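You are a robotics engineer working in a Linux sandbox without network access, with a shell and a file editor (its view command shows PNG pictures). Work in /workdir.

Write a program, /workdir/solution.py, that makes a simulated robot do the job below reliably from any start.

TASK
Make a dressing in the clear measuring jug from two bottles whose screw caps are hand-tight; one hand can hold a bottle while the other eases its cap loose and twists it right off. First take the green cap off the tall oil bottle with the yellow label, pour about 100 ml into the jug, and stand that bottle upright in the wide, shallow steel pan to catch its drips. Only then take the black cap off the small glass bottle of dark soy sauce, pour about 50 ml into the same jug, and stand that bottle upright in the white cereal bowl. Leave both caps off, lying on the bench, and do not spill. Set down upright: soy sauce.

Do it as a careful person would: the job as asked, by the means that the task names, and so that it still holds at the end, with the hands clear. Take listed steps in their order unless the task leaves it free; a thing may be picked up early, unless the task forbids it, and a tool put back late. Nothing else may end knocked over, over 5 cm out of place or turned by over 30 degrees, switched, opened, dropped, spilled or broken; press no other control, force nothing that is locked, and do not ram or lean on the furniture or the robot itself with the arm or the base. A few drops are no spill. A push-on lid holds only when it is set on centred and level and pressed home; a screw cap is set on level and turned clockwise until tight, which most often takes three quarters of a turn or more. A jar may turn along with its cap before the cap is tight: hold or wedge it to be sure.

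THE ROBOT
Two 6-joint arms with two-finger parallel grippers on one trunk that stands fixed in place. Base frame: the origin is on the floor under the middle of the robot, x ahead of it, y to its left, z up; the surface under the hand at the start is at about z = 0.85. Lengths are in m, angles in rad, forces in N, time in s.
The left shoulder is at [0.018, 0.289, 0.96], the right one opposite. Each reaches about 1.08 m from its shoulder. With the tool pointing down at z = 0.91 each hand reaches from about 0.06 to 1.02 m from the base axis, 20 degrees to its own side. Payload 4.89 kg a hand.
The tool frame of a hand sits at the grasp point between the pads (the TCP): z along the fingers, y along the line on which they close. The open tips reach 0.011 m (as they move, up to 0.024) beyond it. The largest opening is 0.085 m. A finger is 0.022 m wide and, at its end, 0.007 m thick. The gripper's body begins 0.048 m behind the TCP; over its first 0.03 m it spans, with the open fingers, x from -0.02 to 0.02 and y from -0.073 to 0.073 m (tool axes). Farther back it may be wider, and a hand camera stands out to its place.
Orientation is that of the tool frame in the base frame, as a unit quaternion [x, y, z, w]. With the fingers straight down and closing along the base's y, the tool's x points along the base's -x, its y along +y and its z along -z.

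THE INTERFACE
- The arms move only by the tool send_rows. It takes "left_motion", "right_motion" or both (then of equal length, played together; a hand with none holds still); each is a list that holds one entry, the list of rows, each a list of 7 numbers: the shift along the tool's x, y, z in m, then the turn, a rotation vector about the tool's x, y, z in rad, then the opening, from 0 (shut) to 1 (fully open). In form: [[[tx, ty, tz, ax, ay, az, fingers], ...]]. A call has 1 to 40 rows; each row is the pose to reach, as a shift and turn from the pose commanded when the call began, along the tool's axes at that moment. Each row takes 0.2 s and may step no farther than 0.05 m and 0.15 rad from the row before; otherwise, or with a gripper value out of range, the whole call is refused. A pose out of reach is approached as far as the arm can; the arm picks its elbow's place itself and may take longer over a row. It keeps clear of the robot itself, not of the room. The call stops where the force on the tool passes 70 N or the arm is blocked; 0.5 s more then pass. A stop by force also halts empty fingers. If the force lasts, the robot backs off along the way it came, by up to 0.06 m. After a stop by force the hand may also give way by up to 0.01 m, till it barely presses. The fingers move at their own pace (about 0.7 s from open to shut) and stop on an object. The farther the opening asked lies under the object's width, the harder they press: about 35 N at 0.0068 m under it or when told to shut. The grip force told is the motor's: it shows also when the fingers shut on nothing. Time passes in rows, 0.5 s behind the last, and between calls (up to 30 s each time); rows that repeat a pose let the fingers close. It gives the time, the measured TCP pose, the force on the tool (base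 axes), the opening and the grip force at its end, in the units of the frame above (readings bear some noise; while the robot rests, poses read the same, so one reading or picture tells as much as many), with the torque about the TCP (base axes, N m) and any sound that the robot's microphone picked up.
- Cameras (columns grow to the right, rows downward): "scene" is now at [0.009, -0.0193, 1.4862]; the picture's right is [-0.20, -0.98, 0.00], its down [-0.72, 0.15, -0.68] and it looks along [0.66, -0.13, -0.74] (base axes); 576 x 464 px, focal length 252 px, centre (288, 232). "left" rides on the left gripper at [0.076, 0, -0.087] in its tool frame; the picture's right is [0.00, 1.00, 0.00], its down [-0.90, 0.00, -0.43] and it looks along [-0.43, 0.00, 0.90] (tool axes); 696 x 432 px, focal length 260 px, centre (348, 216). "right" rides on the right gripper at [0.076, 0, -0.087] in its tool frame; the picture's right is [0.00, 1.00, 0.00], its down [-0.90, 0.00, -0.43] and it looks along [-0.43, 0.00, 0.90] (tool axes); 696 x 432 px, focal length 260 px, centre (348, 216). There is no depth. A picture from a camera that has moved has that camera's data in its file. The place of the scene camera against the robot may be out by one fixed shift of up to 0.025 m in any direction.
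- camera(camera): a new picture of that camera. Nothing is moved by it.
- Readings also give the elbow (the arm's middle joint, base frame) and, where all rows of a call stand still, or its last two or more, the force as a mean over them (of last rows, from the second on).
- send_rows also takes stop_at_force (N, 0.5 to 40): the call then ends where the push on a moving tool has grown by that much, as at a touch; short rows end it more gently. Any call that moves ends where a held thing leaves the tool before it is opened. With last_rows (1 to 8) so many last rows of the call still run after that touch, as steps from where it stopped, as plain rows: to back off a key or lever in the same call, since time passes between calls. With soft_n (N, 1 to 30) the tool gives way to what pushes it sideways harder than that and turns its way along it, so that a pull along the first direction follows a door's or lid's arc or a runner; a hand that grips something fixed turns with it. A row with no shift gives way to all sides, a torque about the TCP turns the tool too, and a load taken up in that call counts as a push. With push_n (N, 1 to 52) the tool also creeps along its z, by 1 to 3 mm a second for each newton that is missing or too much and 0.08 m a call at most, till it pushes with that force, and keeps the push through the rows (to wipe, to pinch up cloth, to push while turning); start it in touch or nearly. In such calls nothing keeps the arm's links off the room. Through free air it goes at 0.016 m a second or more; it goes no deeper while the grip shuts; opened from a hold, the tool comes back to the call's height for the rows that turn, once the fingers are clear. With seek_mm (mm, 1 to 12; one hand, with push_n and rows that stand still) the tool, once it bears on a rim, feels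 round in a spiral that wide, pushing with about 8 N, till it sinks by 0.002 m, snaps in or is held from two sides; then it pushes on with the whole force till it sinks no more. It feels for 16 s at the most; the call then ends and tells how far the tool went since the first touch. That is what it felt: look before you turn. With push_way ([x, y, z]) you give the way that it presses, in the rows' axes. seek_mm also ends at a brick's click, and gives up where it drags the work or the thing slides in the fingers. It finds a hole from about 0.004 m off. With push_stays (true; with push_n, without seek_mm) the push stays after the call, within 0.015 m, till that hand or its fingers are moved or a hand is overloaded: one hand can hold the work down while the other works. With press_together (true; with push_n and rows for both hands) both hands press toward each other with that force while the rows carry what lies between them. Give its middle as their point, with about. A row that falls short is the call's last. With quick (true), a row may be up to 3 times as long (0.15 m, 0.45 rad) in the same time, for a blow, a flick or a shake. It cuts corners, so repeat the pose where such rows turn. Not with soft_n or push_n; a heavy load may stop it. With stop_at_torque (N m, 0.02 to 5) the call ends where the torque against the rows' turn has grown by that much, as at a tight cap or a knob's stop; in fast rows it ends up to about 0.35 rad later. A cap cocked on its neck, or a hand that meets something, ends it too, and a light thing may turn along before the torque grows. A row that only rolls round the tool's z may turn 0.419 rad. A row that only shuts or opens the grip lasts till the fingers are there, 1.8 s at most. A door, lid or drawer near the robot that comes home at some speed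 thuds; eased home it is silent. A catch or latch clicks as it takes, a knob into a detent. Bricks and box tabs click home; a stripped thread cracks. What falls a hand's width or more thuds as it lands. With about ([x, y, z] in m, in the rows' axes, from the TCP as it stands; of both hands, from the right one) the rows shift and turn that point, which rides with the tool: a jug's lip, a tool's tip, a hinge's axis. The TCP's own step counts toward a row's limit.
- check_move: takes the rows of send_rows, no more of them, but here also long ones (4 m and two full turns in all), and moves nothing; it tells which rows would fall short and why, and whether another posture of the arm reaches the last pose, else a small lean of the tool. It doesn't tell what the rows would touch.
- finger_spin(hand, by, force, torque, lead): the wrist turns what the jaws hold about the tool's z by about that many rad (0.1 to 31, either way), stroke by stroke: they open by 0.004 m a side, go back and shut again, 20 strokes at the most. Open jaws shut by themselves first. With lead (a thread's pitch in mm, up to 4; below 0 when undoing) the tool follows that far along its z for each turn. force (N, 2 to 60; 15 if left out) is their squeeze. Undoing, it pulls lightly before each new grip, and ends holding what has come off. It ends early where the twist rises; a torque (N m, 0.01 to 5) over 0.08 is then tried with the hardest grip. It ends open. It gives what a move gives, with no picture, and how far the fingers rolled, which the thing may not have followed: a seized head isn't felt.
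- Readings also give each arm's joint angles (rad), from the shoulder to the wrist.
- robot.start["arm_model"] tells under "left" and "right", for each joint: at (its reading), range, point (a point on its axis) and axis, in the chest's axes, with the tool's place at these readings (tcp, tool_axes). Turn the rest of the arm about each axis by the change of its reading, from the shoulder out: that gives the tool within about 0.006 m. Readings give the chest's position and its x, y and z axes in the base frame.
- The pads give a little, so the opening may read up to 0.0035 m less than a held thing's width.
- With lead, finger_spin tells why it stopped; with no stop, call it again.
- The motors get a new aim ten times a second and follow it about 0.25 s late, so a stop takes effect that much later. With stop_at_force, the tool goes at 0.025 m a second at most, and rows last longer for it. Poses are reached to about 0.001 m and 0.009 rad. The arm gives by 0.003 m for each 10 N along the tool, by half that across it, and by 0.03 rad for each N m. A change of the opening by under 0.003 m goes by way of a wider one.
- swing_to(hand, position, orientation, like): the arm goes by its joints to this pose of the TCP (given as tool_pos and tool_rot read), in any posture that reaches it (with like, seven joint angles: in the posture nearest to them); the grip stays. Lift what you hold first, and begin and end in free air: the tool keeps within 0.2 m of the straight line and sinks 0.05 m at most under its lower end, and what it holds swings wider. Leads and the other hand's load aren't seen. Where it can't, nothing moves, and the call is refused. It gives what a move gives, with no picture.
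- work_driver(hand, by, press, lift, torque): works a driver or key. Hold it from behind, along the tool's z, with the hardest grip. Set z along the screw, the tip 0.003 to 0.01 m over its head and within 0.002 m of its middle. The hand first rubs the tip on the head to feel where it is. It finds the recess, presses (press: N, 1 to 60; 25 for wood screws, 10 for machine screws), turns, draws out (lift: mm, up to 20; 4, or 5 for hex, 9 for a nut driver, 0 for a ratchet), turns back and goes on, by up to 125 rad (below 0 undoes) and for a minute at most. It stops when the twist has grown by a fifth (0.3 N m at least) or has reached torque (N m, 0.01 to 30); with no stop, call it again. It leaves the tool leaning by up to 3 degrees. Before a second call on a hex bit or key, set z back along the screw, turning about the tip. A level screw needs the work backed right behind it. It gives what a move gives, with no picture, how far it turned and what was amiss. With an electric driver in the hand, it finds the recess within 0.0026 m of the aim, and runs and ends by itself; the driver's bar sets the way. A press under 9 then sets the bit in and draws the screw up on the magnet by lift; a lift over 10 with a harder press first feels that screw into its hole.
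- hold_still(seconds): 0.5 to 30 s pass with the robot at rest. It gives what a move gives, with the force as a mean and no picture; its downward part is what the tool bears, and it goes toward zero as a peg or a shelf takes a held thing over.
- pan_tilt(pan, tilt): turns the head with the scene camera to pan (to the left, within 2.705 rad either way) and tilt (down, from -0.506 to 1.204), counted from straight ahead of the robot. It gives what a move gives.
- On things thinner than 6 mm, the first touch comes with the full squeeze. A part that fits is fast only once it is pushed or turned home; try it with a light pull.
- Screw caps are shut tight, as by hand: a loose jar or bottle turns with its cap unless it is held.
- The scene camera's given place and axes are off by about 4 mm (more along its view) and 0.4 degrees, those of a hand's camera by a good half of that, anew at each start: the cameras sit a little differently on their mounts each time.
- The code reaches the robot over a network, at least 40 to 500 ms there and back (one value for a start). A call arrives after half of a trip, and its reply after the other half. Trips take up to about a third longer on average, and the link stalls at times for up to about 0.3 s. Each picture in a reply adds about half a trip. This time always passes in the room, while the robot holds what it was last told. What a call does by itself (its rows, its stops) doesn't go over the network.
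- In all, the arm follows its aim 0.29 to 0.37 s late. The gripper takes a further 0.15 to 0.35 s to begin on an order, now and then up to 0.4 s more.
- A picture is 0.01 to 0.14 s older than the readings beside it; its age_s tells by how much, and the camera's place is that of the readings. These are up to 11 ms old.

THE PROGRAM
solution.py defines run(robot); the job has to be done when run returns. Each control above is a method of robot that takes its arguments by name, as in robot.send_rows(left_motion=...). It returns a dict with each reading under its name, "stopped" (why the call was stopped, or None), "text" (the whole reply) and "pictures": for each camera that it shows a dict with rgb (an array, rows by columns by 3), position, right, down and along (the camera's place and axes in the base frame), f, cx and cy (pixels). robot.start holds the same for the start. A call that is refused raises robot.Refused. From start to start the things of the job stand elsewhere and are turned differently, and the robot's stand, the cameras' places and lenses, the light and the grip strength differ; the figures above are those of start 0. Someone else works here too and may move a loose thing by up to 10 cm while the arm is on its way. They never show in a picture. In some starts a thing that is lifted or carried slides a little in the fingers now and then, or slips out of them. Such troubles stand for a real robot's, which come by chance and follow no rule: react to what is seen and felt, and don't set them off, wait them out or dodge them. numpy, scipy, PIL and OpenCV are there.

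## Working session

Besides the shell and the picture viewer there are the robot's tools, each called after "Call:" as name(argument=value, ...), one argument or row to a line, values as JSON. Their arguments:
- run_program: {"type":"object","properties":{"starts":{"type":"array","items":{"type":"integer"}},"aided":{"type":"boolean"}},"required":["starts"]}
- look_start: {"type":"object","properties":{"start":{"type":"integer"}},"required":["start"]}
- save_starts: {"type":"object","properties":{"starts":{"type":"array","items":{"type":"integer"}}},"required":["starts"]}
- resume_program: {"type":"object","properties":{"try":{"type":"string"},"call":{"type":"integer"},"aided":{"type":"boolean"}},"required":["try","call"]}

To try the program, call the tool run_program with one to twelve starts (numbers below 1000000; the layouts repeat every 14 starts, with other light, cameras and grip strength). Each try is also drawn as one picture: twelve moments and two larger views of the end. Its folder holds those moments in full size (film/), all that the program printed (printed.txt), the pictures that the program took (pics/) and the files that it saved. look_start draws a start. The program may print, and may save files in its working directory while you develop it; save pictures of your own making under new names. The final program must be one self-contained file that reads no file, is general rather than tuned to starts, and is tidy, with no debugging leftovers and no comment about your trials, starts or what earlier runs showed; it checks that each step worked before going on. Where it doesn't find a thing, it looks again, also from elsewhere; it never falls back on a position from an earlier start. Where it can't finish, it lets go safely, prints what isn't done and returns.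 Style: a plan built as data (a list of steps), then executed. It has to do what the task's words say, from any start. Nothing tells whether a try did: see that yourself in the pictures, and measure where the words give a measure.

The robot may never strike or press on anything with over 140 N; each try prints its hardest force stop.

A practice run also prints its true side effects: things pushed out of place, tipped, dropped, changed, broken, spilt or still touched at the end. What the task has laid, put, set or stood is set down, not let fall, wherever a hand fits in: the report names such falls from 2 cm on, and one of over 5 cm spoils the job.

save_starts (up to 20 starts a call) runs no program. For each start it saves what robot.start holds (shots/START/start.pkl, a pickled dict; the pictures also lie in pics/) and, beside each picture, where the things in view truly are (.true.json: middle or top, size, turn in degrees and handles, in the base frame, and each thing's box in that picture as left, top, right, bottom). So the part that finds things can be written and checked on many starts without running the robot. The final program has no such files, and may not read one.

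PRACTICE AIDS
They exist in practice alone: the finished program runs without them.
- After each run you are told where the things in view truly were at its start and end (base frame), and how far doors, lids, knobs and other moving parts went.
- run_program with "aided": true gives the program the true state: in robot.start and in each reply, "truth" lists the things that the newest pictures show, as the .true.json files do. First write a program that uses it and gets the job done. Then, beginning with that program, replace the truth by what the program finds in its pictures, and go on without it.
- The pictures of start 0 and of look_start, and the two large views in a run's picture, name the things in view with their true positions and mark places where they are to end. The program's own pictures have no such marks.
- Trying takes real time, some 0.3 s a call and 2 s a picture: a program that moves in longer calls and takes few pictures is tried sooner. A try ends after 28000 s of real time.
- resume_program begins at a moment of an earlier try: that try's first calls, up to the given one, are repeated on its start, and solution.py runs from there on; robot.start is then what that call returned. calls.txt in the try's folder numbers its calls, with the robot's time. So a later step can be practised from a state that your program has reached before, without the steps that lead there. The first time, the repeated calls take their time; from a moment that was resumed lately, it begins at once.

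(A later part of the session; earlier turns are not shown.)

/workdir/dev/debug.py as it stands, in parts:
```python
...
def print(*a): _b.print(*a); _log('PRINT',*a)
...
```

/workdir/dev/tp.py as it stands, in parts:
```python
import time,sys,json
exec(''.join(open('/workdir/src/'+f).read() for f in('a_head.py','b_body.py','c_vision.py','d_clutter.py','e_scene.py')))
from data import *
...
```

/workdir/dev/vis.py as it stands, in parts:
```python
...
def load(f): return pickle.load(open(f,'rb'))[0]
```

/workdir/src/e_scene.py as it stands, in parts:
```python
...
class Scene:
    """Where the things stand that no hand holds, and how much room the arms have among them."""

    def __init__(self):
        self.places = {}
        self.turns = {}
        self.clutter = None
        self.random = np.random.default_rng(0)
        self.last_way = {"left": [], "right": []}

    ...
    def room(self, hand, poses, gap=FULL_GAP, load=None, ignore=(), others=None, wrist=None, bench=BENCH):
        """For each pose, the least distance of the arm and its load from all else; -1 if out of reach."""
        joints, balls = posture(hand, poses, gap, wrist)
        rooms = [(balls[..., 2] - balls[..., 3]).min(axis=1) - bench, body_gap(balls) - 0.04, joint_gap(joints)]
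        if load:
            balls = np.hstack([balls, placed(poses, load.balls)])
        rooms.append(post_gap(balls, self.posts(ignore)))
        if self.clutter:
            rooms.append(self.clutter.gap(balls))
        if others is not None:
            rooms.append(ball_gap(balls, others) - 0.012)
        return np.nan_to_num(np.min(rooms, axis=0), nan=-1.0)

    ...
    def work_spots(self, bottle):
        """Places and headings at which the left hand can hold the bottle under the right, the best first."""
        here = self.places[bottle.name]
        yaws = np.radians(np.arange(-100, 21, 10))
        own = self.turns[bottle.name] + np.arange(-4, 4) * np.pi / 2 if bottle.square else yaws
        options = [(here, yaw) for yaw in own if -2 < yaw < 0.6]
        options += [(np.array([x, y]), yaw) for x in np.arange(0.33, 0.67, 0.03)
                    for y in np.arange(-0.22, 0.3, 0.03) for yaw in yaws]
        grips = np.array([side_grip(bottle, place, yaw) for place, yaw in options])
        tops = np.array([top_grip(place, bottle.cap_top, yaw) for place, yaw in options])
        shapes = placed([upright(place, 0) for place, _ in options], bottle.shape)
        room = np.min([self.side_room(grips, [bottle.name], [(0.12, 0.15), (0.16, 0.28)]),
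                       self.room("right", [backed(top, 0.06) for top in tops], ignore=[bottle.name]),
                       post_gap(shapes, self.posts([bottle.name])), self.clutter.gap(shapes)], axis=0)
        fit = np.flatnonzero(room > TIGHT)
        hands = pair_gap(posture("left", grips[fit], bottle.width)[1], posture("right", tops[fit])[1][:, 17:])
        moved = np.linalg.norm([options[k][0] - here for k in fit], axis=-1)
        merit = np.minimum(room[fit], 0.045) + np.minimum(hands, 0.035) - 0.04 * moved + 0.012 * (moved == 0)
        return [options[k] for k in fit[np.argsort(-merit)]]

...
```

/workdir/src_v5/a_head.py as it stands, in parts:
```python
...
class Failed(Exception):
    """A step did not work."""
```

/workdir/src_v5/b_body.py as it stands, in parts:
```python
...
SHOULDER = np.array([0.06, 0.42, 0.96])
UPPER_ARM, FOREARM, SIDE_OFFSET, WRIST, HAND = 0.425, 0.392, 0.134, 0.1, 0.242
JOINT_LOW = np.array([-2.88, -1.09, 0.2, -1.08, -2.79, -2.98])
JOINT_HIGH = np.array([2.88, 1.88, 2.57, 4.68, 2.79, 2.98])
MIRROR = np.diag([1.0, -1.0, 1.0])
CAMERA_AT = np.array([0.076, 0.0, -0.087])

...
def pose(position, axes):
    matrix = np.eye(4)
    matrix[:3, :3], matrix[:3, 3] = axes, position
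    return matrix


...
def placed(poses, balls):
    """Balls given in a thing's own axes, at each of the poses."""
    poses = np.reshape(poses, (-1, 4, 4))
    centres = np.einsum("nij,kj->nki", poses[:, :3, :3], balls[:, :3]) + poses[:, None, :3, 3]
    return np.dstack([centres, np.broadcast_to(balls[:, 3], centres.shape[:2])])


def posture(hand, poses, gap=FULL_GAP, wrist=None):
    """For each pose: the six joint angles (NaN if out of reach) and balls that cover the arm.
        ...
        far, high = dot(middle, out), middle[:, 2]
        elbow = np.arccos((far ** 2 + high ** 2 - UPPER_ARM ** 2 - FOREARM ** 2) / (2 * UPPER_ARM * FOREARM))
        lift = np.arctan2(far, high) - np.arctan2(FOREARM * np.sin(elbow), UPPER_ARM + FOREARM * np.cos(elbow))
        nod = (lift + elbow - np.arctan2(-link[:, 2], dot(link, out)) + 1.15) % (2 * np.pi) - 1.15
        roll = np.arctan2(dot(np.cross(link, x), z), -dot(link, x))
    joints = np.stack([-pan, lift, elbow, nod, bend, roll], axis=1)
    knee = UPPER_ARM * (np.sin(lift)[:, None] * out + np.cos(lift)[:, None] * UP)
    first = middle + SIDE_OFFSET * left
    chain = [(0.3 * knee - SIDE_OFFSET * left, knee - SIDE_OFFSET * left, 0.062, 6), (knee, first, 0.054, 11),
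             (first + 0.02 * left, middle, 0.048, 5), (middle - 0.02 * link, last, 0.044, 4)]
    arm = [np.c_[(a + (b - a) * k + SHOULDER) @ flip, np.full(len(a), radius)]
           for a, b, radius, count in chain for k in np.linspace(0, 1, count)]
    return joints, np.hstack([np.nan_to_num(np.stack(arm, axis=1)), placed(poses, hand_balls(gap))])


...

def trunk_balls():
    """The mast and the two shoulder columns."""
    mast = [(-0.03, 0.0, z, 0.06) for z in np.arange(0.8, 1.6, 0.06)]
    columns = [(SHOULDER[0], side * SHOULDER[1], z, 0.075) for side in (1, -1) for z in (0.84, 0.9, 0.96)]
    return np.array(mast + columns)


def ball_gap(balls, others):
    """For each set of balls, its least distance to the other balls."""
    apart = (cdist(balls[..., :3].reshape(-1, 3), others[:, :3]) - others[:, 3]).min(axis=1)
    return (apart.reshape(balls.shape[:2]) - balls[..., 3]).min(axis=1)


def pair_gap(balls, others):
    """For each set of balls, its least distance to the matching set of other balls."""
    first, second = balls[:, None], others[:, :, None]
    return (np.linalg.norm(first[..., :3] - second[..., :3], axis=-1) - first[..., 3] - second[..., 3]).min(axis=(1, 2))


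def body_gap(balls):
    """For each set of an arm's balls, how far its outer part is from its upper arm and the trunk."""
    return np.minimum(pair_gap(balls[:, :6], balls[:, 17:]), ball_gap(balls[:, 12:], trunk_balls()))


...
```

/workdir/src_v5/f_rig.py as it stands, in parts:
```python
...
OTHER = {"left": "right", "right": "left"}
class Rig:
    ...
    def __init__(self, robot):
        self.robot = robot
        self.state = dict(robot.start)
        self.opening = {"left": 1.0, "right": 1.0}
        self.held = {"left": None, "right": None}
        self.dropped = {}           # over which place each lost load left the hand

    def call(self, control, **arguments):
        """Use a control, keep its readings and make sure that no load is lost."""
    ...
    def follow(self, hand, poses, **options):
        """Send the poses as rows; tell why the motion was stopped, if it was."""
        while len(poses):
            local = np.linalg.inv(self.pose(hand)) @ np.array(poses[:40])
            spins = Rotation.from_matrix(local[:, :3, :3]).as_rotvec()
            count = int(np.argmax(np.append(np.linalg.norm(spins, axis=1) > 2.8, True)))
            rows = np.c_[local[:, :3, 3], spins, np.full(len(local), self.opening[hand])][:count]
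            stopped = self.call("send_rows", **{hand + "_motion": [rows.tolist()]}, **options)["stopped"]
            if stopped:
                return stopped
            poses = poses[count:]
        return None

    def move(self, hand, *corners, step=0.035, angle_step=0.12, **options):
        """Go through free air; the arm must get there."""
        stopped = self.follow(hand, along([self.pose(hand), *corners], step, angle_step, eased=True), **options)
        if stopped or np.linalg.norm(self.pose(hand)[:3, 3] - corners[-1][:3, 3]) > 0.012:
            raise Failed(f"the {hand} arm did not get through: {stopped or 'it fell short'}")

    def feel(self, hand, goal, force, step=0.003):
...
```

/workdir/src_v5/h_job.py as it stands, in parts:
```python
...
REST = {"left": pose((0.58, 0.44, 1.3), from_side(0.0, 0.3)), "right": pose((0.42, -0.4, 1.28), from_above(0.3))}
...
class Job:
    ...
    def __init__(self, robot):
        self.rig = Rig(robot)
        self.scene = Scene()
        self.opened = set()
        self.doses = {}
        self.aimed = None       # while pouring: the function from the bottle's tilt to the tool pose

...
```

```bash
cd /workdir && cut -c1-260 runs/018_start0/printed.txt | head -70; ls runs/018_start0
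```

```text
{'stopped': None, 'text': 'every row is in reach', 'every row is in reach': '', 'pictures': {}}
nod -0.8 [9.   9.   9.   9.   9.   2.77 2.72 2.67 2.67 2.67 2.67 2.65 2.67 2.67 2.7  2.75 2.77 9.   9.   9.   9.   9.   9.   9.   9.   9.   2.75 2.7  2.67 2.67 2.65 2.67 2.65]
nod -0.4 [9.   9.   9.   9.   2.77 2.72 2.67 2.65 2.62 2.65 2.62 2.65 2.72 9.   9.   9.   9.   9.   9.   9.   9.   9.   9.   9.   9.   2.77 2.72 2.67 2.62 2.62 2.65 2.62 2.65]
nod 0.0 [9.   9.   9.   9.   2.75 2.7  2.65 2.6  2.6  2.6  2.6  2.6  2.67 9.   9.   9.   9.   9.   9.   9.   9.   9.   9.   9.   9.   2.75 2.7  2.65 2.6  2.6  2.6  2.6  2.6 ]
nod 0.3 [9.   9.   9.   9.   2.75 2.67 2.62 2.6  2.57 2.57 2.57 2.57 2.62 9.   9.   9.   9.   9.   9.   9.   9.   9.   9.   9.   9.   2.75 2.67 2.62 2.6  2.57 2.57 2.57 2.57]
nod 0.6 [9.   9.   9.   9.   2.75 2.67 2.62 2.57 2.57 2.57 2.57 2.57 2.6  9.   9.   9.   9.   9.   9.   9.   9.   9.   9.   9.   9.   2.75 2.67 2.62 2.6  2.57 2.57 2.57 2.57]
nod 0.9 [9.   9.   9.   9.   2.75 2.7  2.62 2.6  2.57 2.57 2.57 2.57 2.6  2.7  9.   9.   9.   9.   9.   9.   9.   9.   9.   9.   9.   2.75 2.67 2.62 2.6  2.57 2.57 2.57 2.57]
nod 1.2 [9.   9.   9.   9.   2.77 2.7  2.65 2.6  2.57 2.57 2.57 2.57 2.6  2.7  9.   9.   9.   9.   9.   9.   9.   9.   9.   9.   9.   2.77 2.7  2.65 2.6  2.57 2.57 2.5  2.32]
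nod 1.6 [9.   9.   9.   9.   9.   2.75 2.67 2.65 2.62 2.6  2.62 2.6  2.62 2.7  9.   9.   9.   9.   9.   9.   9.   9.   9.   9.   9.   9.   2.72 2.67 2.6  2.45 2.3  2.15 2.02]
left 10 12 [ 0.56  0.41  1.47 -0.2  -2.61 -1.15] room 0.092 [0.61 0.16 1.08] left hand would fall short: row 11, 12 (row 11: the arm would meet the robot's body; short by 0.005 m and 0.017 rad; another posture of the arm reaches the last pose)
left 18 19 [ 1.15  0.89  1.09  0.33 -2.18  0.04] room 0.031 [ 0.42 -0.38  0.96] 9: the arm would meet the other arm; short by 0.039 m and 0.035 rad; no clear posture reaches the last pose from here; it does with the tool turned by [-0.105, -0.157, -0.192] rad 
left 15 16 [ 1.13  1.04  0.78 -0.4  -2.73  0.6 ] room 0.028 [ 0.46 -0.23  0.94] (row 16: the arm would meet the other arm; short by 0.016 m and 0.0 rad; no clear posture reaches the last pose from here; it does with the tool turned by [-0.07, 0.0, -0.262] rad 
left 7 9 [ 0.82  0.04  1.74 -0.11 -2.64 -0.75] room 0.077 [0.44 0.12 1.17] left hand would fall short: row 8, 9 (row 8: the arm would meet the robot's body; short by 0.015 m and 0.035 rad; another posture of the arm reaches the last pose)
left 8 9 [ 0.66  0.18  1.66 -0.15 -2.77  1.47] room 0.011 [0.5  0.19 1.15] : the arm would meet the robot's body; short by 0.013 m and 0.052 rad; no clear posture reaches the last pose from here; it does with the tool turned by [-0.105, 0.209, 0.122] rad about
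left 13 14 [ 0.95 -0.34  2.05 -0.23 -2.71  2.24] room 0.040 [0.31 0.22 1.17] left hand would fall short: row 14 (row 14: the arm would meet the robot's body; short by 0.023 m and 0.122 rad; another posture of the arm reaches the last pose)
left 11 13 [ 0.63  0.67  0.93 -0.15 -2.62  1.74] room 0.087 [0.72 0.04 1.17] left hand would fall short: row 12, 13 (row 12: the arm would meet the robot's body; short by 0.006 m and 0.017 rad; another posture of the arm reaches the last pose)
left 18 19 [ 1.11  0.57  1.54  0.43 -1.43 -0.31] room 0.023 [ 0.26 -0.36  0.99] w 19: the arm would meet the other arm; short by 0.034 m and 0.052 rad; no clear posture reaches the last pose from here; it does with the tool turned by [0.07, 0.052, -0.244] rad 
left 9 10 [ 1.    0.12  2.14  0.35 -2.66 -0.73] room 0.008 [0.36 0.1  1.  ] left hand would fall short: row 10 (row 10: the arm would meet the robot's body; short by 0.04 m and 0.087 rad; another posture of the arm reaches the last pose)
left 11 12 [ 0.72  0.44  1.23 -0.27 -2.68  1.93] room 0.056 [0.59 0.06 1.18] left hand would fall short: row 12 (row 12: the arm would meet the robot's body; short by 0.032 m and 0.14 rad; another posture of the arm reaches the last pose)
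left 13 17 [ 1.09  0.63  1.06 -0.03 -2.59 -1.23] room 0.064 [ 0.47 -0.21  1.14]  the arm would meet the robot's body; short by 0.039 m and 0.07 rad; no clear posture reaches the last pose from here; it does with the tool turned by [-0.035, -0.175, -0.192] rad 
left 12 14 [ 0.3   0.6   0.91 -0.39 -2.64  1.87] room 0.073 [0.76 0.29 1.2 ] left hand would fall short: row 13, 14 (row 13: the arm would meet the robot's body; short by 0.011 m and 0.087 rad; another posture of the arm reaches the last pose)
left 10 11 [ 0.53  0.34  1.55 -0.25 -2.75  1.8 ] room 0.021 [0.57 0.23 1.11] left hand would fall short: row 11 (row 11: the arm would meet the robot's body; short by 0.026 m and 0.14 rad; another posture of the arm reaches the last pose)
left 18 20 [ 1.17  0.94  0.81 -0.09 -2.34  0.2 ] room 0.015 [ 0.43 -0.37  0.99] w 19: the arm would meet the other arm; short by 0.024 m and 0.0 rad; no clear posture reaches the last pose from here; it does with the tool turned by [-0.052, 0.017, -0.262] rad 
left 11 14 [ 0.9   0.6   1.3  -0.02 -2.59 -0.75] room 0.098 [ 0.55 -0.08  1.05] left hand would fall short: row 12, 13, 14 (row 12: the arm would meet the robot's body; short by 0.012 m and 0.017 rad; another posture of the arm reaches the last pose)
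left 17 18 [ 1.11  0.52  1.54  0.24 -1.45 -0.03] room 0.033 [ 0.25 -0.34  0.99]  18: the arm would meet the other arm; short by 0.03 m and 0.035 rad; no clear posture reaches the last pose from here; it does with the tool turned by [-0.052, 0.122, -0.506] rad 
left 17 18 [ 1.12  0.55  1.82  0.75 -1.74 -1.14] room 0.010 [ 0.3  -0.28  0.93] 18: the arm would meet the other arm; short by 0.016 m and 0.035 rad; no clear posture reaches the last pose from here; it does with the tool turned by [-0.209, -0.14, -0.087] rad 
left 12 14 [ 0.55 -0.08  1.78 -0.05 -2.67  1.87] room 0.060 [0.48 0.26 1.22] left hand would fall short: row 13, 14 (row 13: the arm would meet the robot's body; short by 0.013 m and 0.105 rad; another posture of the arm reaches the last pose)
left 10 11 [ 0.45 -0.42  2.42  0.29 -2.63 -1.38] room 0.037 [0.35 0.36 1.07] left hand would fall short: row 11 (row 11: the arm would meet the robot's body; short by 0.014 m and 0.07 rad; another posture of the arm reaches the last pose)
left 15 17 [ 1.13  0.89  1.07  0.16 -2.59  0.2 ] room 0.047 [ 0.46 -0.27  0.95] row 16: the arm would meet the other arm; short by 0.021 m and 0.0 rad; no clear posture reaches the last pose from here; it does with the tool turned by [-0.035, 0.0, -0.262] rad 
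right 4 5 [-1.35 -0.98  1.99  1.05  1.46 -1.24] room 0.057 [ 0.24 -0.47  1.17] right hand would fall short: row 5 (row 5: the arm would meet the robot's body; short by 0.017 m and 0.035 rad; another posture of the arm reaches the last pose)
right 13 14 [1.2  0.78 0.39 0.96 1.86 2.21] room 0.010 [0.26 0.26 1.17] row 14: the arm would meet the other arm; short by 0.008 m and 0.017 rad; no clear posture reaches the last pose from here; it does with the tool turned by [0.436, 0.297, 0.0] rad about th
right 17 18 [ 1.06  0.62  1.58  2.89  1.28 -0.33] room 0.035 [0.27 0.37 0.96] w 18: the arm would meet the other arm; short by 0.044 m and 0.07 rad; no clear posture reaches the last pose from here; it does with the tool turned by [-0.349, 0.297, 0.244] rad ab
right 17 18 [1.19 0.89 0.46 1.37 1.71 1.39] room 0.012 [0.27 0.38 1.08] ow 18: the arm would meet the other arm; short by 0.029 m and 0.052 rad; no clear posture reaches the last pose from here; it does with the tool turned by [0.209, 0.14, 0.035] rad about th
right 15 18 [ 1.05  0.55  1.52  2.31  1.35 -0.64] room 0.041 [0.26 0.3  0.93] right hand would fall short: row 16, 17, 18 (row 16: the arm would meet the other arm; short by 0.051 m and 0.087 rad; no clear posture reaches the last pose from here)
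right 23 30 [-0.55 -0.41  1.65  0.93  1.84  2.48] room 0.165 [ 0.29 -0.48  1.23] right hand would fall short: row 24, 25, 26, 27, 28, 29, 30 (row 24: joint 6 at its end (1 is at the shoulder); short by 0.003 m and 0.89 rad; another posture of the arm reaches t
right 13 14 [-0.01 -0.99  2.52  1.53  1.6   1.77] room 0.012 [ 0.2  -0.29  0.97] 14: the arm would meet the robot's body; short by 0.025 m and 0.122 rad; no clear posture reaches the last pose from here; it does with the tool turned by [-0.227, -0.14, 0.0] rad
right 16 18 [ 0.95  0.63  1.34  2.02  0.94 -1.42] room 0.067 [0.26 0.33 0.96] right hand would fall short: row 17, 18 (row 17: the arm would meet the other arm; short by 0.009 m and 0.017 rad; no clear posture reaches the last pose from here)
right 14 15 [ 1.09  0.28  1.95  2.72  1.35 -0.39] room 0.019 [0.19 0.22 0.97] right hand would fall short: row 15 (row 15: the arm would meet the other arm; short by 0.024 m and 0.052 rad; no clear posture reaches the last pose from here)
calls.txt
film
film.png
pics
printed.txt
self.pkl
solution.py
```

```bash
cd /workdir && cat > dev/selffit.py <<'EOF'
import sys,pickle,numpy as np,types
src=''.join(open('/workdir/src/'+f).read() for f in sorted(__import__('os').listdir('/workdir/src')) if f.endswith('.py'))
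s=types.ModuleType('s'); sys.modules['s']=s; exec(src,s.__dict__)
np.set_printoptions(precision=2,suppress=True,linewidth=200)
D=pickle.load(open(sys.argv[1],'rb'))
sc=s.Scene() if not hasattr(s,'Rig') or 'barred' not in src else s.Scene({'left':[],'right':[]})
oth={h:s.posture(s.OTHER[h],s.REST[s.OTHER[h]])[1][0] for h in s.OTHER}
ok={'left':[],'right':[]}
for kind,h,P,short,text in D:
    if short is None: continue
    n=short[0] if short else len(P)
    ok[h]+=list(P[:n])
    if short and n>=3:
        j,b=s.posture(h,P[n]); r=sc.room(h,[P[n]],others=oth[h])[0]
        if r>0:
            d=np.linalg.norm(b[0][:,None,:3]-oth[h][None,:,:3],axis=-1)-b[0][:,None,3]-oth[h][None,:,3]
            i,k=np.unravel_index(d.argmin(),d.shape)
            T=s.trunk_balls(); dt=np.linalg.norm(b[0][12:,None,:3]-T[None,:,:3],axis=-1)-b[0][12:,None,3]-T[None,:,3]
            it,kt=np.unravel_index(dt.argmin(),dt.shape)
            print(kind,h,j[0],P[n][:3,3],'room %.3f'%r,'other %.3f (%d,%d)'%(d.min(),i,k),'trunk %.3f (%d,%d)'%(dt.min(),it+12,kt),'body %.3f'%s.body_gap(b)[0],'fore %.3f'%s.pair_gap(b[:,6:17],b[:,33:])[0],text.split(': ')[2][:60])
for h in ok:
    P=np.array(ok[h]); j,b=s.posture(h,P)
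    print(h,len(P),'reached: least other',np.sort(s.ball_gap(b,oth[h]))[:8].round(3).tolist(),'body',np.sort(s.body_gap(b))[:8].round(3).tolist(),'fore',np.sort(s.pair_gap(b[:,6:17],b[:,33:]))[[0,10,100]].round(3).tolist())
EOF
python3 dev/selffit.py runs/018_start0/self.pkl | awk '/^map/{n++; if(n%12!=0 && $0 !~ /1\.6  *-2\.[0-4]|1\.2  *-2\.[0-5] /) next} {print}' | cut -c1-230; cat dev/mock.py
```

```text
map left [ 0.2   0.1   1.5  -0.8  -2.77 -0.  ] [0.49 0.43 1.24] room 0.008 other 0.417 (5,5) trunk 0.352 (26,8) body 0.216 fore -0.016 the arm would meet the robot's body; short by 0.004 m and 0.
map left [ 0.2   0.1   1.5  -0.4  -2.62 -1.2 ] [0.57 0.4  1.23] room 0.083 other 0.417 (5,5) trunk 0.371 (12,16) body 0.246 fore 0.012 the arm would meet the robot's body; short by 0.004 m and 0.
map left [ 0.2   0.1   1.5  -0.4  -2.65  2.4 ] [0.56 0.4  1.23] room 0.070 other 0.417 (5,5) trunk 0.371 (12,16) body 0.246 fore 0.011 the arm would meet the robot's body; short by 0.005 m and 0.
map left [ 0.2   0.1   1.5   0.   -2.65  1.65] [0.61 0.39 1.27] room 0.070 other 0.417 (5,5) trunk 0.371 (12,16) body 0.282 fore 0.016 the arm would meet the robot's body; short by 0.008 m and 0.
map left [ 0.2   0.1   1.5   0.3  -2.57 -0.9 ] [0.65 0.37 1.31] room 0.108 other 0.417 (5,5) trunk 0.371 (12,16) body 0.281 fore 0.015 the arm would meet the robot's body; short by 0.006 m and 0.
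map left [ 0.2   0.1   1.5   0.6  -2.67 -1.65] [0.64 0.39 1.35] room 0.058 other 0.417 (5,5) trunk 0.371 (12,16) body 0.275 fore 0.019 the arm would meet the robot's body; short by 0.004 m and 0.
map left [ 0.2   0.1   1.5   0.6  -2.57  1.95] [0.66 0.37 1.36] room 0.108 other 0.417 (5,5) trunk 0.371 (12,16) body 0.275 fore 0.017 the arm would meet the robot's body; short by 0.008 m and 0.
map left [ 0.2  0.1  1.5  0.9 -2.6 -0.6] [0.65 0.37 1.4 ] room 0.095 other 0.417 (5,5) trunk 0.371 (12,16) body 0.271 fore 0.017 the arm would meet the robot's body; short by 0.008 m and 0.
map left [ 0.2   0.1   1.5   1.2  -2.65 -1.5 ] [0.64 0.38 1.44] room 0.070 other 0.417 (5,5) trunk 0.371 (12,16) body 0.267 fore 0.016 the arm would meet the robot's body; short by 0.005 m and 0.
map left [ 0.2   0.1   1.5   1.2  -2.57  1.95] [0.64 0.37 1.45] room 0.108 other 0.417 (5,5) trunk 0.371 (12,16) body 0.267 fore 0.017 the arm would meet the robot's body; short by 0.004 m and 0.
map left [ 0.2   0.1   1.5   1.2  -2.5   2.25] [0.64 0.36 1.47] room 0.145 other 0.417 (5,5) trunk 0.371 (12,16) body 0.267 fore 0.023 joint 4 at its end (1 is at the shoulder); short by 0.002 m 
map left [ 0.2   0.1   1.5   1.6  -2.7  -0.45] [0.6  0.4  1.47] room 0.045 other 0.417 (5,5) trunk 0.371 (12,16) body 0.266 fore 0.016 the arm would meet the robot's body; short by 0.004 m and 0.
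map left [ 0.2   0.1   1.5   1.6  -2.45  1.95] [0.59 0.37 1.53] room 0.170 other 0.417 (5,5) trunk 0.371 (12,16) body 0.266 fore 0.031 joint 4 at its end (1 is at the shoulder); short by 0.002 m 
map left [ 0.2  0.1  1.5  1.6 -2.3  2.1] [0.59 0.34 1.55] room 0.175 other 0.417 (5,5) trunk 0.371 (12,16) body 0.266 fore 0.046 joint 4 at its end (1 is at the shoulder); short by 0.003 m 
map left [ 0.2   0.1   1.5   1.6  -2.15  2.25] [0.58 0.31 1.57] room 0.175 other 0.417 (5,5) trunk 0.371 (12,16) body 0.266 fore 0.063 joint 4 at its end (1 is at the shoulder); short by 0.003 m 
map left [ 0.2   0.1   1.5   1.6  -2.02  2.4 ] [0.58 0.29 1.59] room 0.175 other 0.417 (5,5) trunk 0.371 (12,16) body 0.266 fore 0.077 joint 4 at its end (1 is at the shoulder); short by 0.003 m 
way left [ 0.56  0.41  1.47 -0.2  -2.61 -1.15] [0.61 0.16 1.08] room 0.092 other 0.306 (22,38) trunk 0.318 (26,6) body 0.266 fore 0.013 the arm would meet the robot's body; short by 0.005 m and 0.
way left [ 1.15  0.89  1.09  0.33 -2.18  0.04] [ 0.42 -0.38  0.96] room 0.031 other 0.043 (21,0) trunk 0.105 (26,19) body 0.105 fore 0.058 the arm would meet the other arm; short by 0.039 m and 0.035
way left [ 1.13  1.04  0.78 -0.4  -2.73  0.6 ] [ 0.46 -0.23  0.94] room 0.028 other 0.059 (26,0) trunk 0.106 (26,19) body 0.106 fore -0.028 the arm would meet the other arm; short by 0.016 m and 0.0 r
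way left [ 0.82  0.04  1.74 -0.11 -2.64 -0.75] [0.44 0.12 1.17] room 0.077 other 0.255 (26,2) trunk 0.126 (26,7) body 0.126 fore 0.012 the arm would meet the robot's body; short by 0.015 m and 0.
way left [ 0.66  0.18  1.66 -0.15 -2.77  1.47] [0.5  0.19 1.15] room 0.011 other 0.298 (26,1) trunk 0.216 (26,6) body 0.216 fore 0.009 the arm would meet the robot's body; short by 0.013 m and 0.
way left [ 0.95 -0.34  2.05 -0.23 -2.71  2.24] [0.31 0.22 1.17] room 0.040 other 0.300 (22,4) trunk 0.082 (21,8) body 0.082 fore 0.004 the arm would meet the robot's body; short by 0.023 m and 0.
way left [ 0.63  0.67  0.93 -0.15 -2.62  1.74] [0.72 0.04 1.17] room 0.087 other 0.230 (21,38) trunk 0.396 (12,8) body 0.276 fore 0.017 the arm would meet the robot's body; short by 0.006 m and 0.
way left [ 1.11  0.57  1.54  0.43 -1.43 -0.31] [ 0.26 -0.36  0.99] room 0.023 other 0.064 (34,0) trunk 0.063 (38,19) body 0.063 fore 0.147 the arm would meet the other arm; short by 0.034 m and 0.052
way left [ 1.    0.12  2.14  0.35 -2.66 -0.73] [0.36 0.1  1.  ] room 0.008 other 0.227 (21,1) trunk 0.048 (26,4) body 0.048 fore 0.010 the arm would meet the robot's body; short by 0.04 m and 0.0
way left [ 0.72  0.44  1.23 -0.27 -2.68  1.93] [0.59 0.06 1.18] room 0.056 other 0.221 (22,38) trunk 0.283 (26,7) body 0.266 fore 0.007 the arm would meet the robot's body; short by 0.032 m and 0.
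way left [ 1.09  0.63  1.06 -0.03 -2.59 -1.23] [ 0.47 -0.21  1.14] room 0.064 other 0.076 (26,1) trunk 0.202 (12,8) body 0.202 fore 0.016 the arm would meet the robot's body; short by 0.039 m and 0.
way left [ 0.3   0.6   0.91 -0.39 -2.64  1.87] [0.76 0.29 1.2 ] room 0.073 other 0.409 (3,2) trunk 0.470 (12,16) body 0.253 fore 0.011 the arm would meet the robot's body; short by 0.011 m and 0.
way left [ 0.53  0.34  1.55 -0.25 -2.75  1.8 ] [0.57 0.23 1.11] room 0.021 other 0.330 (22,38) trunk 0.305 (26,6) body 0.259 fore 0.002 the arm would meet the robot's body; short by 0.026 m and 0.
way left [ 1.17  0.94  0.81 -0.09 -2.34  0.2 ] [ 0.43 -0.37  0.99] room 0.015 other 0.027 (26,0) trunk 0.101 (26,19) body 0.101 fore 0.028 the arm would meet the other arm; short by 0.024 m and 0.0 r
way left [ 0.9   0.6   1.3  -0.02 -2.59 -0.75] [ 0.55 -0.08  1.05] room 0.098 other 0.173 (26,0) trunk 0.241 (26,5) body 0.241 fore 0.015 the arm would meet the robot's body; short by 0.012 m and 0.
way left [ 1.11  0.52  1.54  0.24 -1.45 -0.03] [ 0.25 -0.34  0.99] room 0.033 other 0.055 (39,0) trunk 0.073 (38,19) body 0.073 fore 0.143 the arm would meet the other arm; short by 0.03 m and 0.035 
way left [ 1.12  0.55  1.82  0.75 -1.74 -1.14] [ 0.3  -0.28  0.93] room 0.010 other 0.087 (34,0) trunk 0.081 (26,2) body 0.081 fore 0.115 the arm would meet the other arm; short by 0.016 m and 0.035
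way left [ 0.55 -0.08  1.78 -0.05 -2.67  1.87] [0.48 0.26 1.22] room 0.060 other 0.346 (26,2) trunk 0.212 (26,7) body 0.212 fore 0.009 the arm would meet the robot's body; short by 0.013 m and 0.
way left [ 0.45 -0.42  2.42  0.29 -2.63 -1.38] [0.35 0.36 1.07] room 0.037 other 0.395 (26,1) trunk 0.129 (29,16) body 0.108 fore 0.015 the arm would meet the robot's body; short by 0.014 m and 0.
way left [ 1.13  0.89  1.07  0.16 -2.59  0.2 ] [ 0.46 -0.27  0.95] room 0.047 other 0.059 (21,0) trunk 0.114 (26,19) body 0.114 fore -0.004 the arm would meet the other arm; short by 0.021 m and 0.0 r
way right [-1.35 -0.98  1.99  1.05  1.46 -1.24] [ 0.24 -0.47  1.17] room 0.057 other 0.203 (5,2) trunk 0.164 (12,9) body 0.132 fore 0.118 the arm would meet the robot's body; short by 0.017 m and 0.
way right [1.2  0.78 0.39 0.96 1.86 2.21] [0.26 0.26 1.17] room 0.009 other 0.021 (21,5) trunk 0.170 (12,9) body 0.170 fore 0.112 the arm would meet the other arm; short by 0.008 m and 0.017
way right [ 1.06  0.62  1.58  2.89  1.28 -0.33] [0.27 0.37 0.96] room 0.035 other 0.047 (39,0) trunk 0.075 (38,16) body 0.075 fore 0.144 the arm would meet the other arm; short by 0.044 m and 0.07 
way right [1.19 0.89 0.46 1.37 1.71 1.39] [0.27 0.38 1.08] room 0.011 other 0.023 (22,4) trunk 0.135 (34,16) body 0.135 fore 0.125 the arm would meet the other arm; short by 0.029 m and 0.052
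way right [ 1.05  0.55  1.52  2.31  1.35 -0.64] [0.26 0.3  0.93] room 0.040 other 0.052 (39,0) trunk 0.109 (38,16) body 0.109 fore 0.129 the arm would meet the other arm; short by 0.051 m and 0.087
way right [-0.55 -0.41  1.65  0.93  1.84  2.48] [ 0.29 -0.48  1.23] room 0.165 other 0.356 (5,5) trunk 0.253 (41,19) body 0.211 fore 0.113 joint 6 at its end (1 is at the shoulder); short by 0.003 m 
way right [-0.01 -0.99  2.52  1.53  1.6   1.77] [ 0.2  -0.29  0.97] room 0.012 other 0.434 (34,0) trunk 0.073 (43,19) body 0.073 fore 0.137 the arm would meet the robot's body; short by 0.025 m and 0.
way right [ 0.95  0.63  1.34  2.02  0.94 -1.42] [0.26 0.33 0.96] room 0.066 other 0.078 (38,0) trunk 0.119 (36,16) body 0.119 fore 0.175 the arm would meet the other arm; short by 0.009 m and 0.017
way right [ 1.09  0.28  1.95  2.72  1.35 -0.39] [0.19 0.22 0.97] room 0.019 other 0.038 (39,0) trunk 0.059 (22,5) body 0.059 fore 0.135 the arm would meet the other arm; short by 0.024 m and 0.052
left 12677 reached: least other [0.021, 0.022, 0.025, 0.025, 0.029, 0.032, 0.034, 0.034] body [0.05, 0.059, 0.059, 0.061, 0.061, 0.062, 0.063, 0.063] fore [-0.032, -0.03, -0.025]
right 4111 reached: least other [0.021, 0.022, 0.024, 0.033, 0.033, 0.034, 0.035, 0.036] body [0.049, 0.05, 0.053, 0.054, 0.058, 0.058, 0.06, 0.061] fore [0.053, 0.071, 0.091]
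"""Kinematic mock of the robot, with truth in place of vision: tests the planning."""
import sys,time,os; sys.path.insert(0,'/workdir/dev')
from data import *
exec(source())
if os.environ.get('WIDE'): HANDLE_AND_SPOUT=HANDLE_ANYWHERE
RealView=View; RealClutter=Clutter
def clutters():
    f='/workdir/dev/clutters.pkl'
    if os.path.exists(f) and os.path.getmtime(f)>os.path.getmtime('/workdir/src/d_clutter.py'): return pickle.load(open(f,'rb'))
    C={}
    for name,s,pics,T in surveys('01[34]_*'):
        C[s%14]=RealClutter([RealView(*p) for p in pics],[(T[n],POSTS[n][0][0]+(0.055 if n=='jug' else 0.03)) for n in('oil','soy','jug','pan','bowl')])
    pickle.dump(C,open(f,'wb')); return C
CL=clutters()
B={'oil':OIL,'soy':SOY}
class Mock:
    class Refused(Exception): pass
    def __init__(s,T,rng):
        s.rng=rng; s.clock=0.; s.n=0; s.cpu=time.process_time()
        s.T={k:upright(T[k],np.radians(T.get(k+'_yaw',0))) for k in('oil','soy','jug','pan','bowl')}
        s.P={'left':pose((.45,.15,1.23),from_above(0)),'right':pose((.36,-.14,1.3),from_above(0))}
        s.w={'left':1,'right':1}; s.g={'left':.085,'right':.085}; s.held={'left':None,'right':None}; s.capped={'oil':True,'soy':True}
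        s.out={'oil':0.,'soy':0.}; s.spill=0.; s.start=s.reply(); s.events=[]
    def reply(s,stopped=None,**k):
        t=time.process_time(); s.clock+=2*(t-s.cpu)+.1; s.n+=1
        r={'clock':s.clock,'stopped':stopped,'text':'',**k}
        for h in s.P:
            r[h+'_tool_pos']=s.P[h][:3,3].copy(); r[h+'_tool_rot']=Rotation.from_matrix(s.P[h][:3,:3]).as_quat(); r[h+'_finger_gap']=s.g[h]
            r[h+'_joint angles']=[0,0,0,0,0,s.w[h],0]; r[h+'_gripper_force']=35 if s.held[h] or s.g[h]<.002 else 0; r[h+'_force']=[0,0,0]
        s.cpu=time.process_time(); return r
    def floor(s,p):
        for d in FLOORS:
            r=np.linalg.norm(s.T[d][:2,3]-p[:2])
            if r<.03: return BENCH+FLOORS[d]
        return BENCH
    def flow(s,dt):
        h=s.held['left']
        if not h: return
        b=B[h[0]]; T=s.T[h[0]]; tilt=np.degrees(np.arccos(min(1,T[2,2]))); on={'oil':77.7,'soy':88}[h[0]]
        head=max(b.ml_per_degree*(tilt-on)-s.out[h[0]],0); d=head-head/(1+.5*b.ease*np.sqrt(head)*dt)**2
        s.out[h[0]]+=d
        if np.linalg.norm((T@[0,0,b.mouth,1])[:2]-s.T['jug'][:2,3])>.045: s.spill+=d
    def wait(s,dt): s.clock+=dt; s.flow(dt)
    def send_rows(s,left_motion=None,right_motion=None,stop_at_force=None,**k):
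        h='left' if left_motion else 'right'; rows=np.array((left_motion or right_motion)[0]); P0=s.P[h]; prev=np.zeros(7); stopped=None
        if len(rows)>40: raise s.Refused('rows')
        for r in rows:
            if np.linalg.norm(r[:3]-prev[:3])>.05 or (Rotation.from_rotvec(r[3:6])*Rotation.from_rotvec(prev[3:6]).inv()).magnitude()>.15: raise s.Refused('step')
            prev=r
        for r in rows:
            P=P0@pose(r[:3],Rotation.from_rotvec(r[3:6]).as_matrix())
            dt=max(.2,np.linalg.norm(P[:3,3]-s.P[h][:3,3])/.025) if stop_at_force else .2
            if not joint_gap(posture(h,P,wrist=s.w[h])[0])[0]>-.01: s.events.append('REACH %s %s'%(h,P[:3,3].round(3)))
            if s.held[h]:
                n,seat=s.held[h]; T=P@seat
                if T[2,3]<s.floor(T[:3,3])-.0025 and T[2,2]>.9:
                    if not stop_at_force: s.events.append('RAM '+n)
                    stopped='the force on the tool changed by as much as was asked'; break
                s.T[n]=T
            s.P[h]=P; s.wait(dt); had=s.held[h]; s.hook(h)
            if had and not s.held[h]: stopped='the held thing left the tool'; break
        want=rows[-1][6]*.085
        if s.held[h] and want>s.g[h]:
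            n=s.held[h][0]; s.held[h]=None; fall=s.T[n][2,3]-s.floor(s.T[n][:3,3])
            if not any(x and x[0]==n for x in s.held.values()):
                if fall>.01: s.events.append('FALL %s %.3f'%(n,fall))
                s.T[n]=upright(s.T[n][:2,3],bearing(s.T[n][:3,0]),s.floor(s.T[n][:3,3])-BENCH)
        if not s.held[h]:
            s.g[h]=want
            if want==0:
                s.wait(1)
                for n,T in s.T.items():
                    if n[:3] in B and np.linalg.norm(T[:2,3]-(s.P[h]@[0,0,.013*(h=='right'),1])[:2])<.012 and 'cap' not in n and (h=='left' or s.P[h][2,3]-T[2,3]<B[n[:3]].cap_top+.008) and not stopped:
                        b=B[n[:3]]; s.held[h]=(n,np.linalg.inv(s.P[h])@T)
                        s.g[h]=b.width-.002 if h=='left' else b.cap_width if s.capped.get(n,True) else b.neck_width
        s.wait(.5); return s.reply(stopped)
    trouble=0
    def hook(s,h):
        if not s.trouble: return
        r=s.rng.uniform()/s.trouble; held=s.held[h]
        if held and s.T[held[0]][2,2]>.97 and s.T[held[0]][2,3]>BENCH+.008:
            n,seat=held; T=s.T[n]; high=T[2,3]-s.floor(T[:3,3])
            if 'cap' in n and r<.005:
                s.T[n]=upright(T[:2,3]+s.rng.normal(0,.02,2),0); s.held[h]=None; s.g[h]=0; s.events.append('capslip'); return
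            if 'cap' not in n and r<.006:
                d=min(high,s.rng.choice([.005,.008,.013,.033]) if h=='left' else .006); s.held[h]=(n,seat@pose(-UP*d,np.eye(3))); s.T[n]=s.P[h]@s.held[h][1]; s.events.append('slide%s%.0f'%(n[0],d*1000))
        if .1<r<.1012 and s.n>20 and not (s.held['left'] and s.T[s.held['left'][0]][2,2]<.4):
            n=s.rng.choice(['oil','soy','jug','pan','bowl']); P={k:v[:2,3] for k,v in s.T.items()}
            if not any(x and x[0]==n for x in s.held.values()) and not any(np.linalg.norm(P[n]-P[k])<.04 for k in P if k!=n):
                q=displaced(P,s.C,s.rng,[n])[n]
                if not any(x and np.linalg.norm(q-P[x[0]])<.2 for x in s.held.values()): s.T[n][:2,3]=q; s.events.append('move%s@%d>%.0f,%.0f'%(n,s.clock,*(100*q)))
    def finger_spin(s,**k):
        n=s.held['right'][0]; s.capped[n]=False; s.T[n+' cap']=shifted(s.T[n],UP*(B[n].cap_top-.015)); s.P['right']=shifted(s.P['right'],UP*.003)
        s.held['right']=(n+' cap',np.linalg.inv(s.P['right'])@s.T[n+' cap']); s.wait(24); return s.reply('it has come off its thread and is still held')
    def hold_still(s,seconds):
        s.wait(seconds/2); h=s.held['left']; w=0
        if h: w={'oil':8.72,'soy':1.82}[h[0]]-s.out[h[0]]*B[h[0]].density*9.81e-3
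        s.wait(seconds/2); return s.reply(**{'left_mean force':[0,0,-w+s.rng.normal()*.17/np.sqrt(seconds)],'right_mean force':[0,0,0]})
    def camera(s,camera): return s.reply(pictures={camera:None})
    def swing_to(s,hand,position,orientation,like):
        s.P[hand]=pose(position,Rotation.from_quat(orientation).as_matrix()); s.w[hand]=-1; s.wait(6); return s.reply()
def displaced(T,C,rng,names):
    T=dict(T)
    for n in names:
        for _ in range(200):
            p=T[n]+rng.uniform(.04,.1)*heading(rng.uniform(0,7))[:2]; r=POSTS[n][0][0]+(.03 if n=='jug' else 0)
            if p[0]>.25 and all(np.linalg.norm(p-T[o])>r+POSTS[o][0][0]+.02+(.03 if o=='jug' else 0) for o in('oil','soy','jug','pan','bowl') if o!=n) and C.gap(np.array([[[*p,.88,r]]]))[0]>0.0: T[n]=p; break
    return T
def trial(k,seed=0,moves=0,verbose=False,setup=None):
    global sag,View,Clutter,locate,flats_turn,handle_turn,print
    rng=np.random.default_rng([k,seed]); T=layout(k); names=list(rng.permutation(['oil','soy','jug','pan','bowl'])[:moves])
    T=displaced(T,CL[k],rng,names)
    if seed: T['oil_yaw']=rng.uniform(0,360); T['jug_yaw']=rng.uniform(0,360)
    M=Mock(T,rng); log=[]; globals()['M']=M
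    M.C=CL[k]; M.trouble=float(os.environ.get('TROUBLE',0))
    View=lambda *a:None; Clutter=lambda *a:CL[k]
    def locate(views,name,near=None,within=.13,*a,**kw):
        M.clock+=.6 if near is not None else 3; p=M.T[name.replace('open ','')][:2,3]+rng.normal(0,.001,2)
        return p,(.7 if near is None or abs(p-near).max()<within else .1)
    sag=lambda v,n,where:(where[:3,3]-M.T[n][:3,3])@where[:3,2]+rng.normal(0,.001)
    flats_turn=lambda *a:bearing(M.T['oil'][:3,0])%(np.pi/2); handle_turn=lambda *a:bearing(M.T['jug'][:3,0])
    import builtins; print=lambda *a:(log.append(' '.join(map(str,a))),verbose and builtins.print('%.0f'%M.clock,*a))
    S.update(log=log,verbose=verbose,notes=[],minroom=1)
    t=time.process_time(); run(M); print=builtins.print
    ok=all(np.linalg.norm(M.T[b][:2,3]-M.T[d][:2,3])<.015 for b,d in(('oil','pan'),('soy','bowl'))) and not any(M.held.values())
    print(k,seed,*names,'OK' if ok else 'FAIL','%.0fs cpu %.0f'%(M.clock,time.process_time()-t),'ml %.0f %.0f'%(M.out['oil'],M.out['soy']),'spill %.0f'%M.spill if M.spill>.5 else '','room %.3f'%S['minroom'],*(S['notes'] if not M.trouble else []),*M.events[:9],*[l.split(': ')[-1]+';' for l in log if 'poured' not in l and 'is made' not in l][:4],flush=True)
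    return ok
S={}
def wrap(cls,name,after):
    f=getattr(cls,name)
    def g(*a,**k):
        t=time.process_time(); r=f(*a,**k); S['cpu']=time.process_time()-t; after(r,*a,**k); return r
    setattr(cls,name,g)
def _route(r,s,h,a,b,**k):
    room=s.room(h,along([a]+r,.02,.1),**k).min(); S['minroom']=min(S['minroom'],room if room<min(s.room(h,[a,b],**k))-.004 else 1)
    if S['verbose']: print('  route',h,b[:3,3].round(3),len(r),'top %.2f room %.3f %.1fs'%(max(c[2,3] for c in r),room,S['cpu']))
wrap(Scene,'route',_route)
wrap(Scene,'dish_grip',lambda r,s,l,d:S['notes'].append('%s%.0f/%.0f'%(d[0],np.degrees(bearing(r[0][:3,2])),1000*r[1])))
wrap(Scene,'hand_over',lambda r,s,b,*a,**k:S['notes'].append('%s>%.0f,%.0f/%.0f(L%.0f)%.0fs'%(b.name,*(100*r[1][:2,3]),np.degrees(r[2]),np.degrees(np.arccos(min(1,-r[0][2,2]))),S['cpu'])))
wrap(Job,'set_aside',lambda r,s,h:S['notes'].append('%s@%.0f,%.0f'%(s.rig.held[h].name.replace(' ',''),*(100*s.rig.where(h)[:2,3]))))
wrap(Scene,'free_spot',lambda r,s,h,*a,**k:S['notes'].append('r%.0f'%(1000*s.room(h,[r],**dict(k,gap=k['gap']+.034,bench=.815))[0])))
def _pour(r,s,b,l):
    lip=lambda t:(r(t)@l.seat@[0,0,b.mouth,1])[2]-BENCH-JUG_RIM
    S['notes'].append('lift%.0f/%.0f'%(1000*lip(b.first_tilt),1000*lip(b.first_tilt+12)))
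wrap(Scene,'pouring',_pour)
if __name__=='__main__':
    a=sys.argv[1:]; ks=range(14) if a[0]=='all' else eval('['+a[0]+']')
    for seed in eval(a[1]) if len(a)>1 else [0]:
        for k in ks: trial(k,seed,int(a[2]) if len(a)>2 else 0,len(a)>3)
```

```bash
cd /workdir && python3 - <<'EOF'
import re
def sub(f,a,b,n=1):
    s=open('src/'+f).read(); assert s.count(a)==n,(f,a,s.count(a)); open('src/'+f,'w').write(s.replace(a,b))
sub('b_body.py','''JOINT_LOW = np.array([-2.88, -1.09, 0.2, -1.08, -2.79, -2.98])
JOINT_HIGH = np.array([2.88, 1.88, 2.57, 4.68, 2.79, 2.98])
''','''# The joints' ranges; the wrist (the fifth) is kept from folding the hand against the forearm.
JOINT_LOW = np.array([-2.88, -1.09, 0.2, -1.08, -2.55, -2.98])
JOINT_HIGH = np.array([2.88, 1.88, 2.57, 4.68, 2.55, 2.98])
UPPER, OUTER, END = slice(0, 8), slice(14, None), slice(19, None)      # parts of the balls that cover an arm
''')
sub('b_body.py','''    chain = [(0.3 * knee - SIDE_OFFSET * left, knee - SIDE_OFFSET * left, 0.062, 6), (knee, first, 0.054, 11),
''','''    chain = [(-SIDE_OFFSET * left, knee - SIDE_OFFSET * left, 0.062, 8), (knee, first, 0.054, 11),
''')
sub('b_body.py','''def trunk_balls():
    """The mast and the two shoulder columns."""
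    mast = [(-0.03, 0.0, z, 0.06) for z in np.arange(0.8, 1.6, 0.06)]
    columns = [(SHOULDER[0], side * SHOULDER[1], z, 0.075) for side in (1, -1) for z in (0.84, 0.9, 0.96)]
    return np.array(mast + columns)


''','')
sub('b_body.py','''CAMERA_AT = ''','''MAST = np.array([(-0.03, 0.0, z, 0.06) for z in np.arange(0.8, 1.6, 0.06)])
COLUMNS = np.array([(SHOULDER[0], side * SHOULDER[1], z, 0.075) for side in (1, -1) for z in (0.84, 0.9, 0.96)])
CAMERA_AT = ''')
sub('b_body.py','''    """For each set of an arm's balls, how far its outer part is from its upper arm and the trunk."""
    return np.minimum(pair_gap(balls[:, :6], balls[:, 17:]), ball_gap(balls[:, 12:], trunk_balls()))
''','''    """For each set of an arm's balls, how far the arm is from meeting itself, the mast or a shoulder's column."""
    return np.min([pair_gap(balls[:, UPPER], balls[:, END]), ball_gap(balls, MAST),
                   ball_gap(balls[:, OUTER], COLUMNS)], axis=0)
''')
sub('e_scene.py','posture("right", tops[fit])[1][:, 17:])','posture("right", tops[fit])[1][:, END])')
sub('e_scene.py','''    def __init__(self):
        self.places = {}
''','''    def __init__(self, barred):
        self.barred = barred
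        self.places = {}
''')
sub('e_scene.py','''        if load:
            balls = np.hstack([balls, placed(poses, load.balls)])
        rooms.append(post_gap''','''        rooms += [0.2 * (abs(joints - barred).max(axis=1) - 0.1) for barred in self.barred[hand]]
        if load:
            balls = np.hstack([balls, placed(poses, load.balls)])
        rooms.append(post_gap''')
sub('f_rig.py','''        self.dropped = {}           # over which place each lost load left the hand
''','''        self.dropped = {}                           # over which place each lost load left the hand
        self.barred = {"left": [], "right": []}     # joint angles at which an arm could not go on
''')
sub('f_rig.py','''        """Send the poses as rows; tell why the motion was stopped, if it was."""
''','''        """Send the poses as rows; tell why the motion was stopped, if it was. Else the arm must get there."""
''')
sub('f_rig.py','''                return stopped
            poses = poses[count:]
''','''                return stopped
            missed = np.linalg.inv(self.pose(hand)) @ poses[count - 1]
            if np.linalg.norm(missed[:3, 3]) > 0.012 or Rotation.from_matrix(missed[:3, :3]).magnitude() > 0.05:
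                self.barred[hand].append(np.delete(self.state[hand + "_joint angles"], 2))
                raise Failed(f"the {hand} arm fell short")
            poses = poses[count:]
''')
sub('f_rig.py','''        """Go through free air; the arm must get there."""
''','''        """Go through free air."""
''')
sub('f_rig.py','''        if stopped or np.linalg.norm(self.pose(hand)[:3, 3] - corners[-1][:3, 3]) > 0.012:
            raise Failed(f"the {hand} arm did not get through: {stopped or 'it fell short'}")
''','''        if stopped:
            raise Failed(f"the {hand} arm did not get through: {stopped}")
''')
sub('h_job.py','self.scene = Scene()','self.scene = Scene(self.rig.barred)')
EOF
grep -n "17:\|12:\|:6\]\|trunk_balls" src/*.py; sed -i 's/T=s.trunk_balls()/T=np.vstack([s.MAST,s.COLUMNS])/; s/b\[:,6:17\],b\[:,33:\]/b[:,8:19],b[:,35:]/g' dev/selffit.py; python3 dev/selffit.py runs/018_start0/self.pkl | grep -v "joint 4" | cut -c1-200; grep -rn "fell short\|did not get" runs/01[3-6]*/printed.txt | head
```

```text
src/h_job.py:364:            while dose.amount() < share * millilitres and tilt < 112:
way left [ 1.12  0.55  1.82  0.75 -1.74 -1.14] [ 0.3  -0.28  0.93] room 0.000 other 0.012 (36,0) trunk 0.081 (28,2) body 0.054 fore 0.115 the arm would meet the other arm; short by 0.016 m and 0.035
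way right [-0.55 -0.41  1.65  0.93  1.84  2.48] [ 0.29 -0.48  1.23] room 0.048 other 0.356 (7,7) trunk 0.253 (43,19) body 0.095 fore 0.113 joint 6 at its end (1 is at the shoulder); short by 0.003 m 
way right [ 0.95  0.63  1.34  2.02  0.94 -1.42] [0.26 0.33 0.96] room 0.009 other 0.021 (38,0) trunk 0.119 (38,16) body 0.068 fore 0.175 the arm would meet the other arm; short by 0.009 m and 0.017
left 12677 reached: least other [0.021, 0.022, 0.024, 0.025, 0.025, 0.027, 0.029, 0.03] body [0.011, 0.012, 0.014, 0.015, 0.017, 0.022, 0.023, 0.026] fore [-0.032, -0.03, -0.025]
right 4111 reached: least other [0.021, 0.022, 0.025, 0.026, 0.029, 0.03, 0.032, 0.033] body [-0.03, -0.026, -0.023, -0.02, -0.016, -0.013, -0.013, -0.008] fore [0.053, 0.071, 0.091]
```

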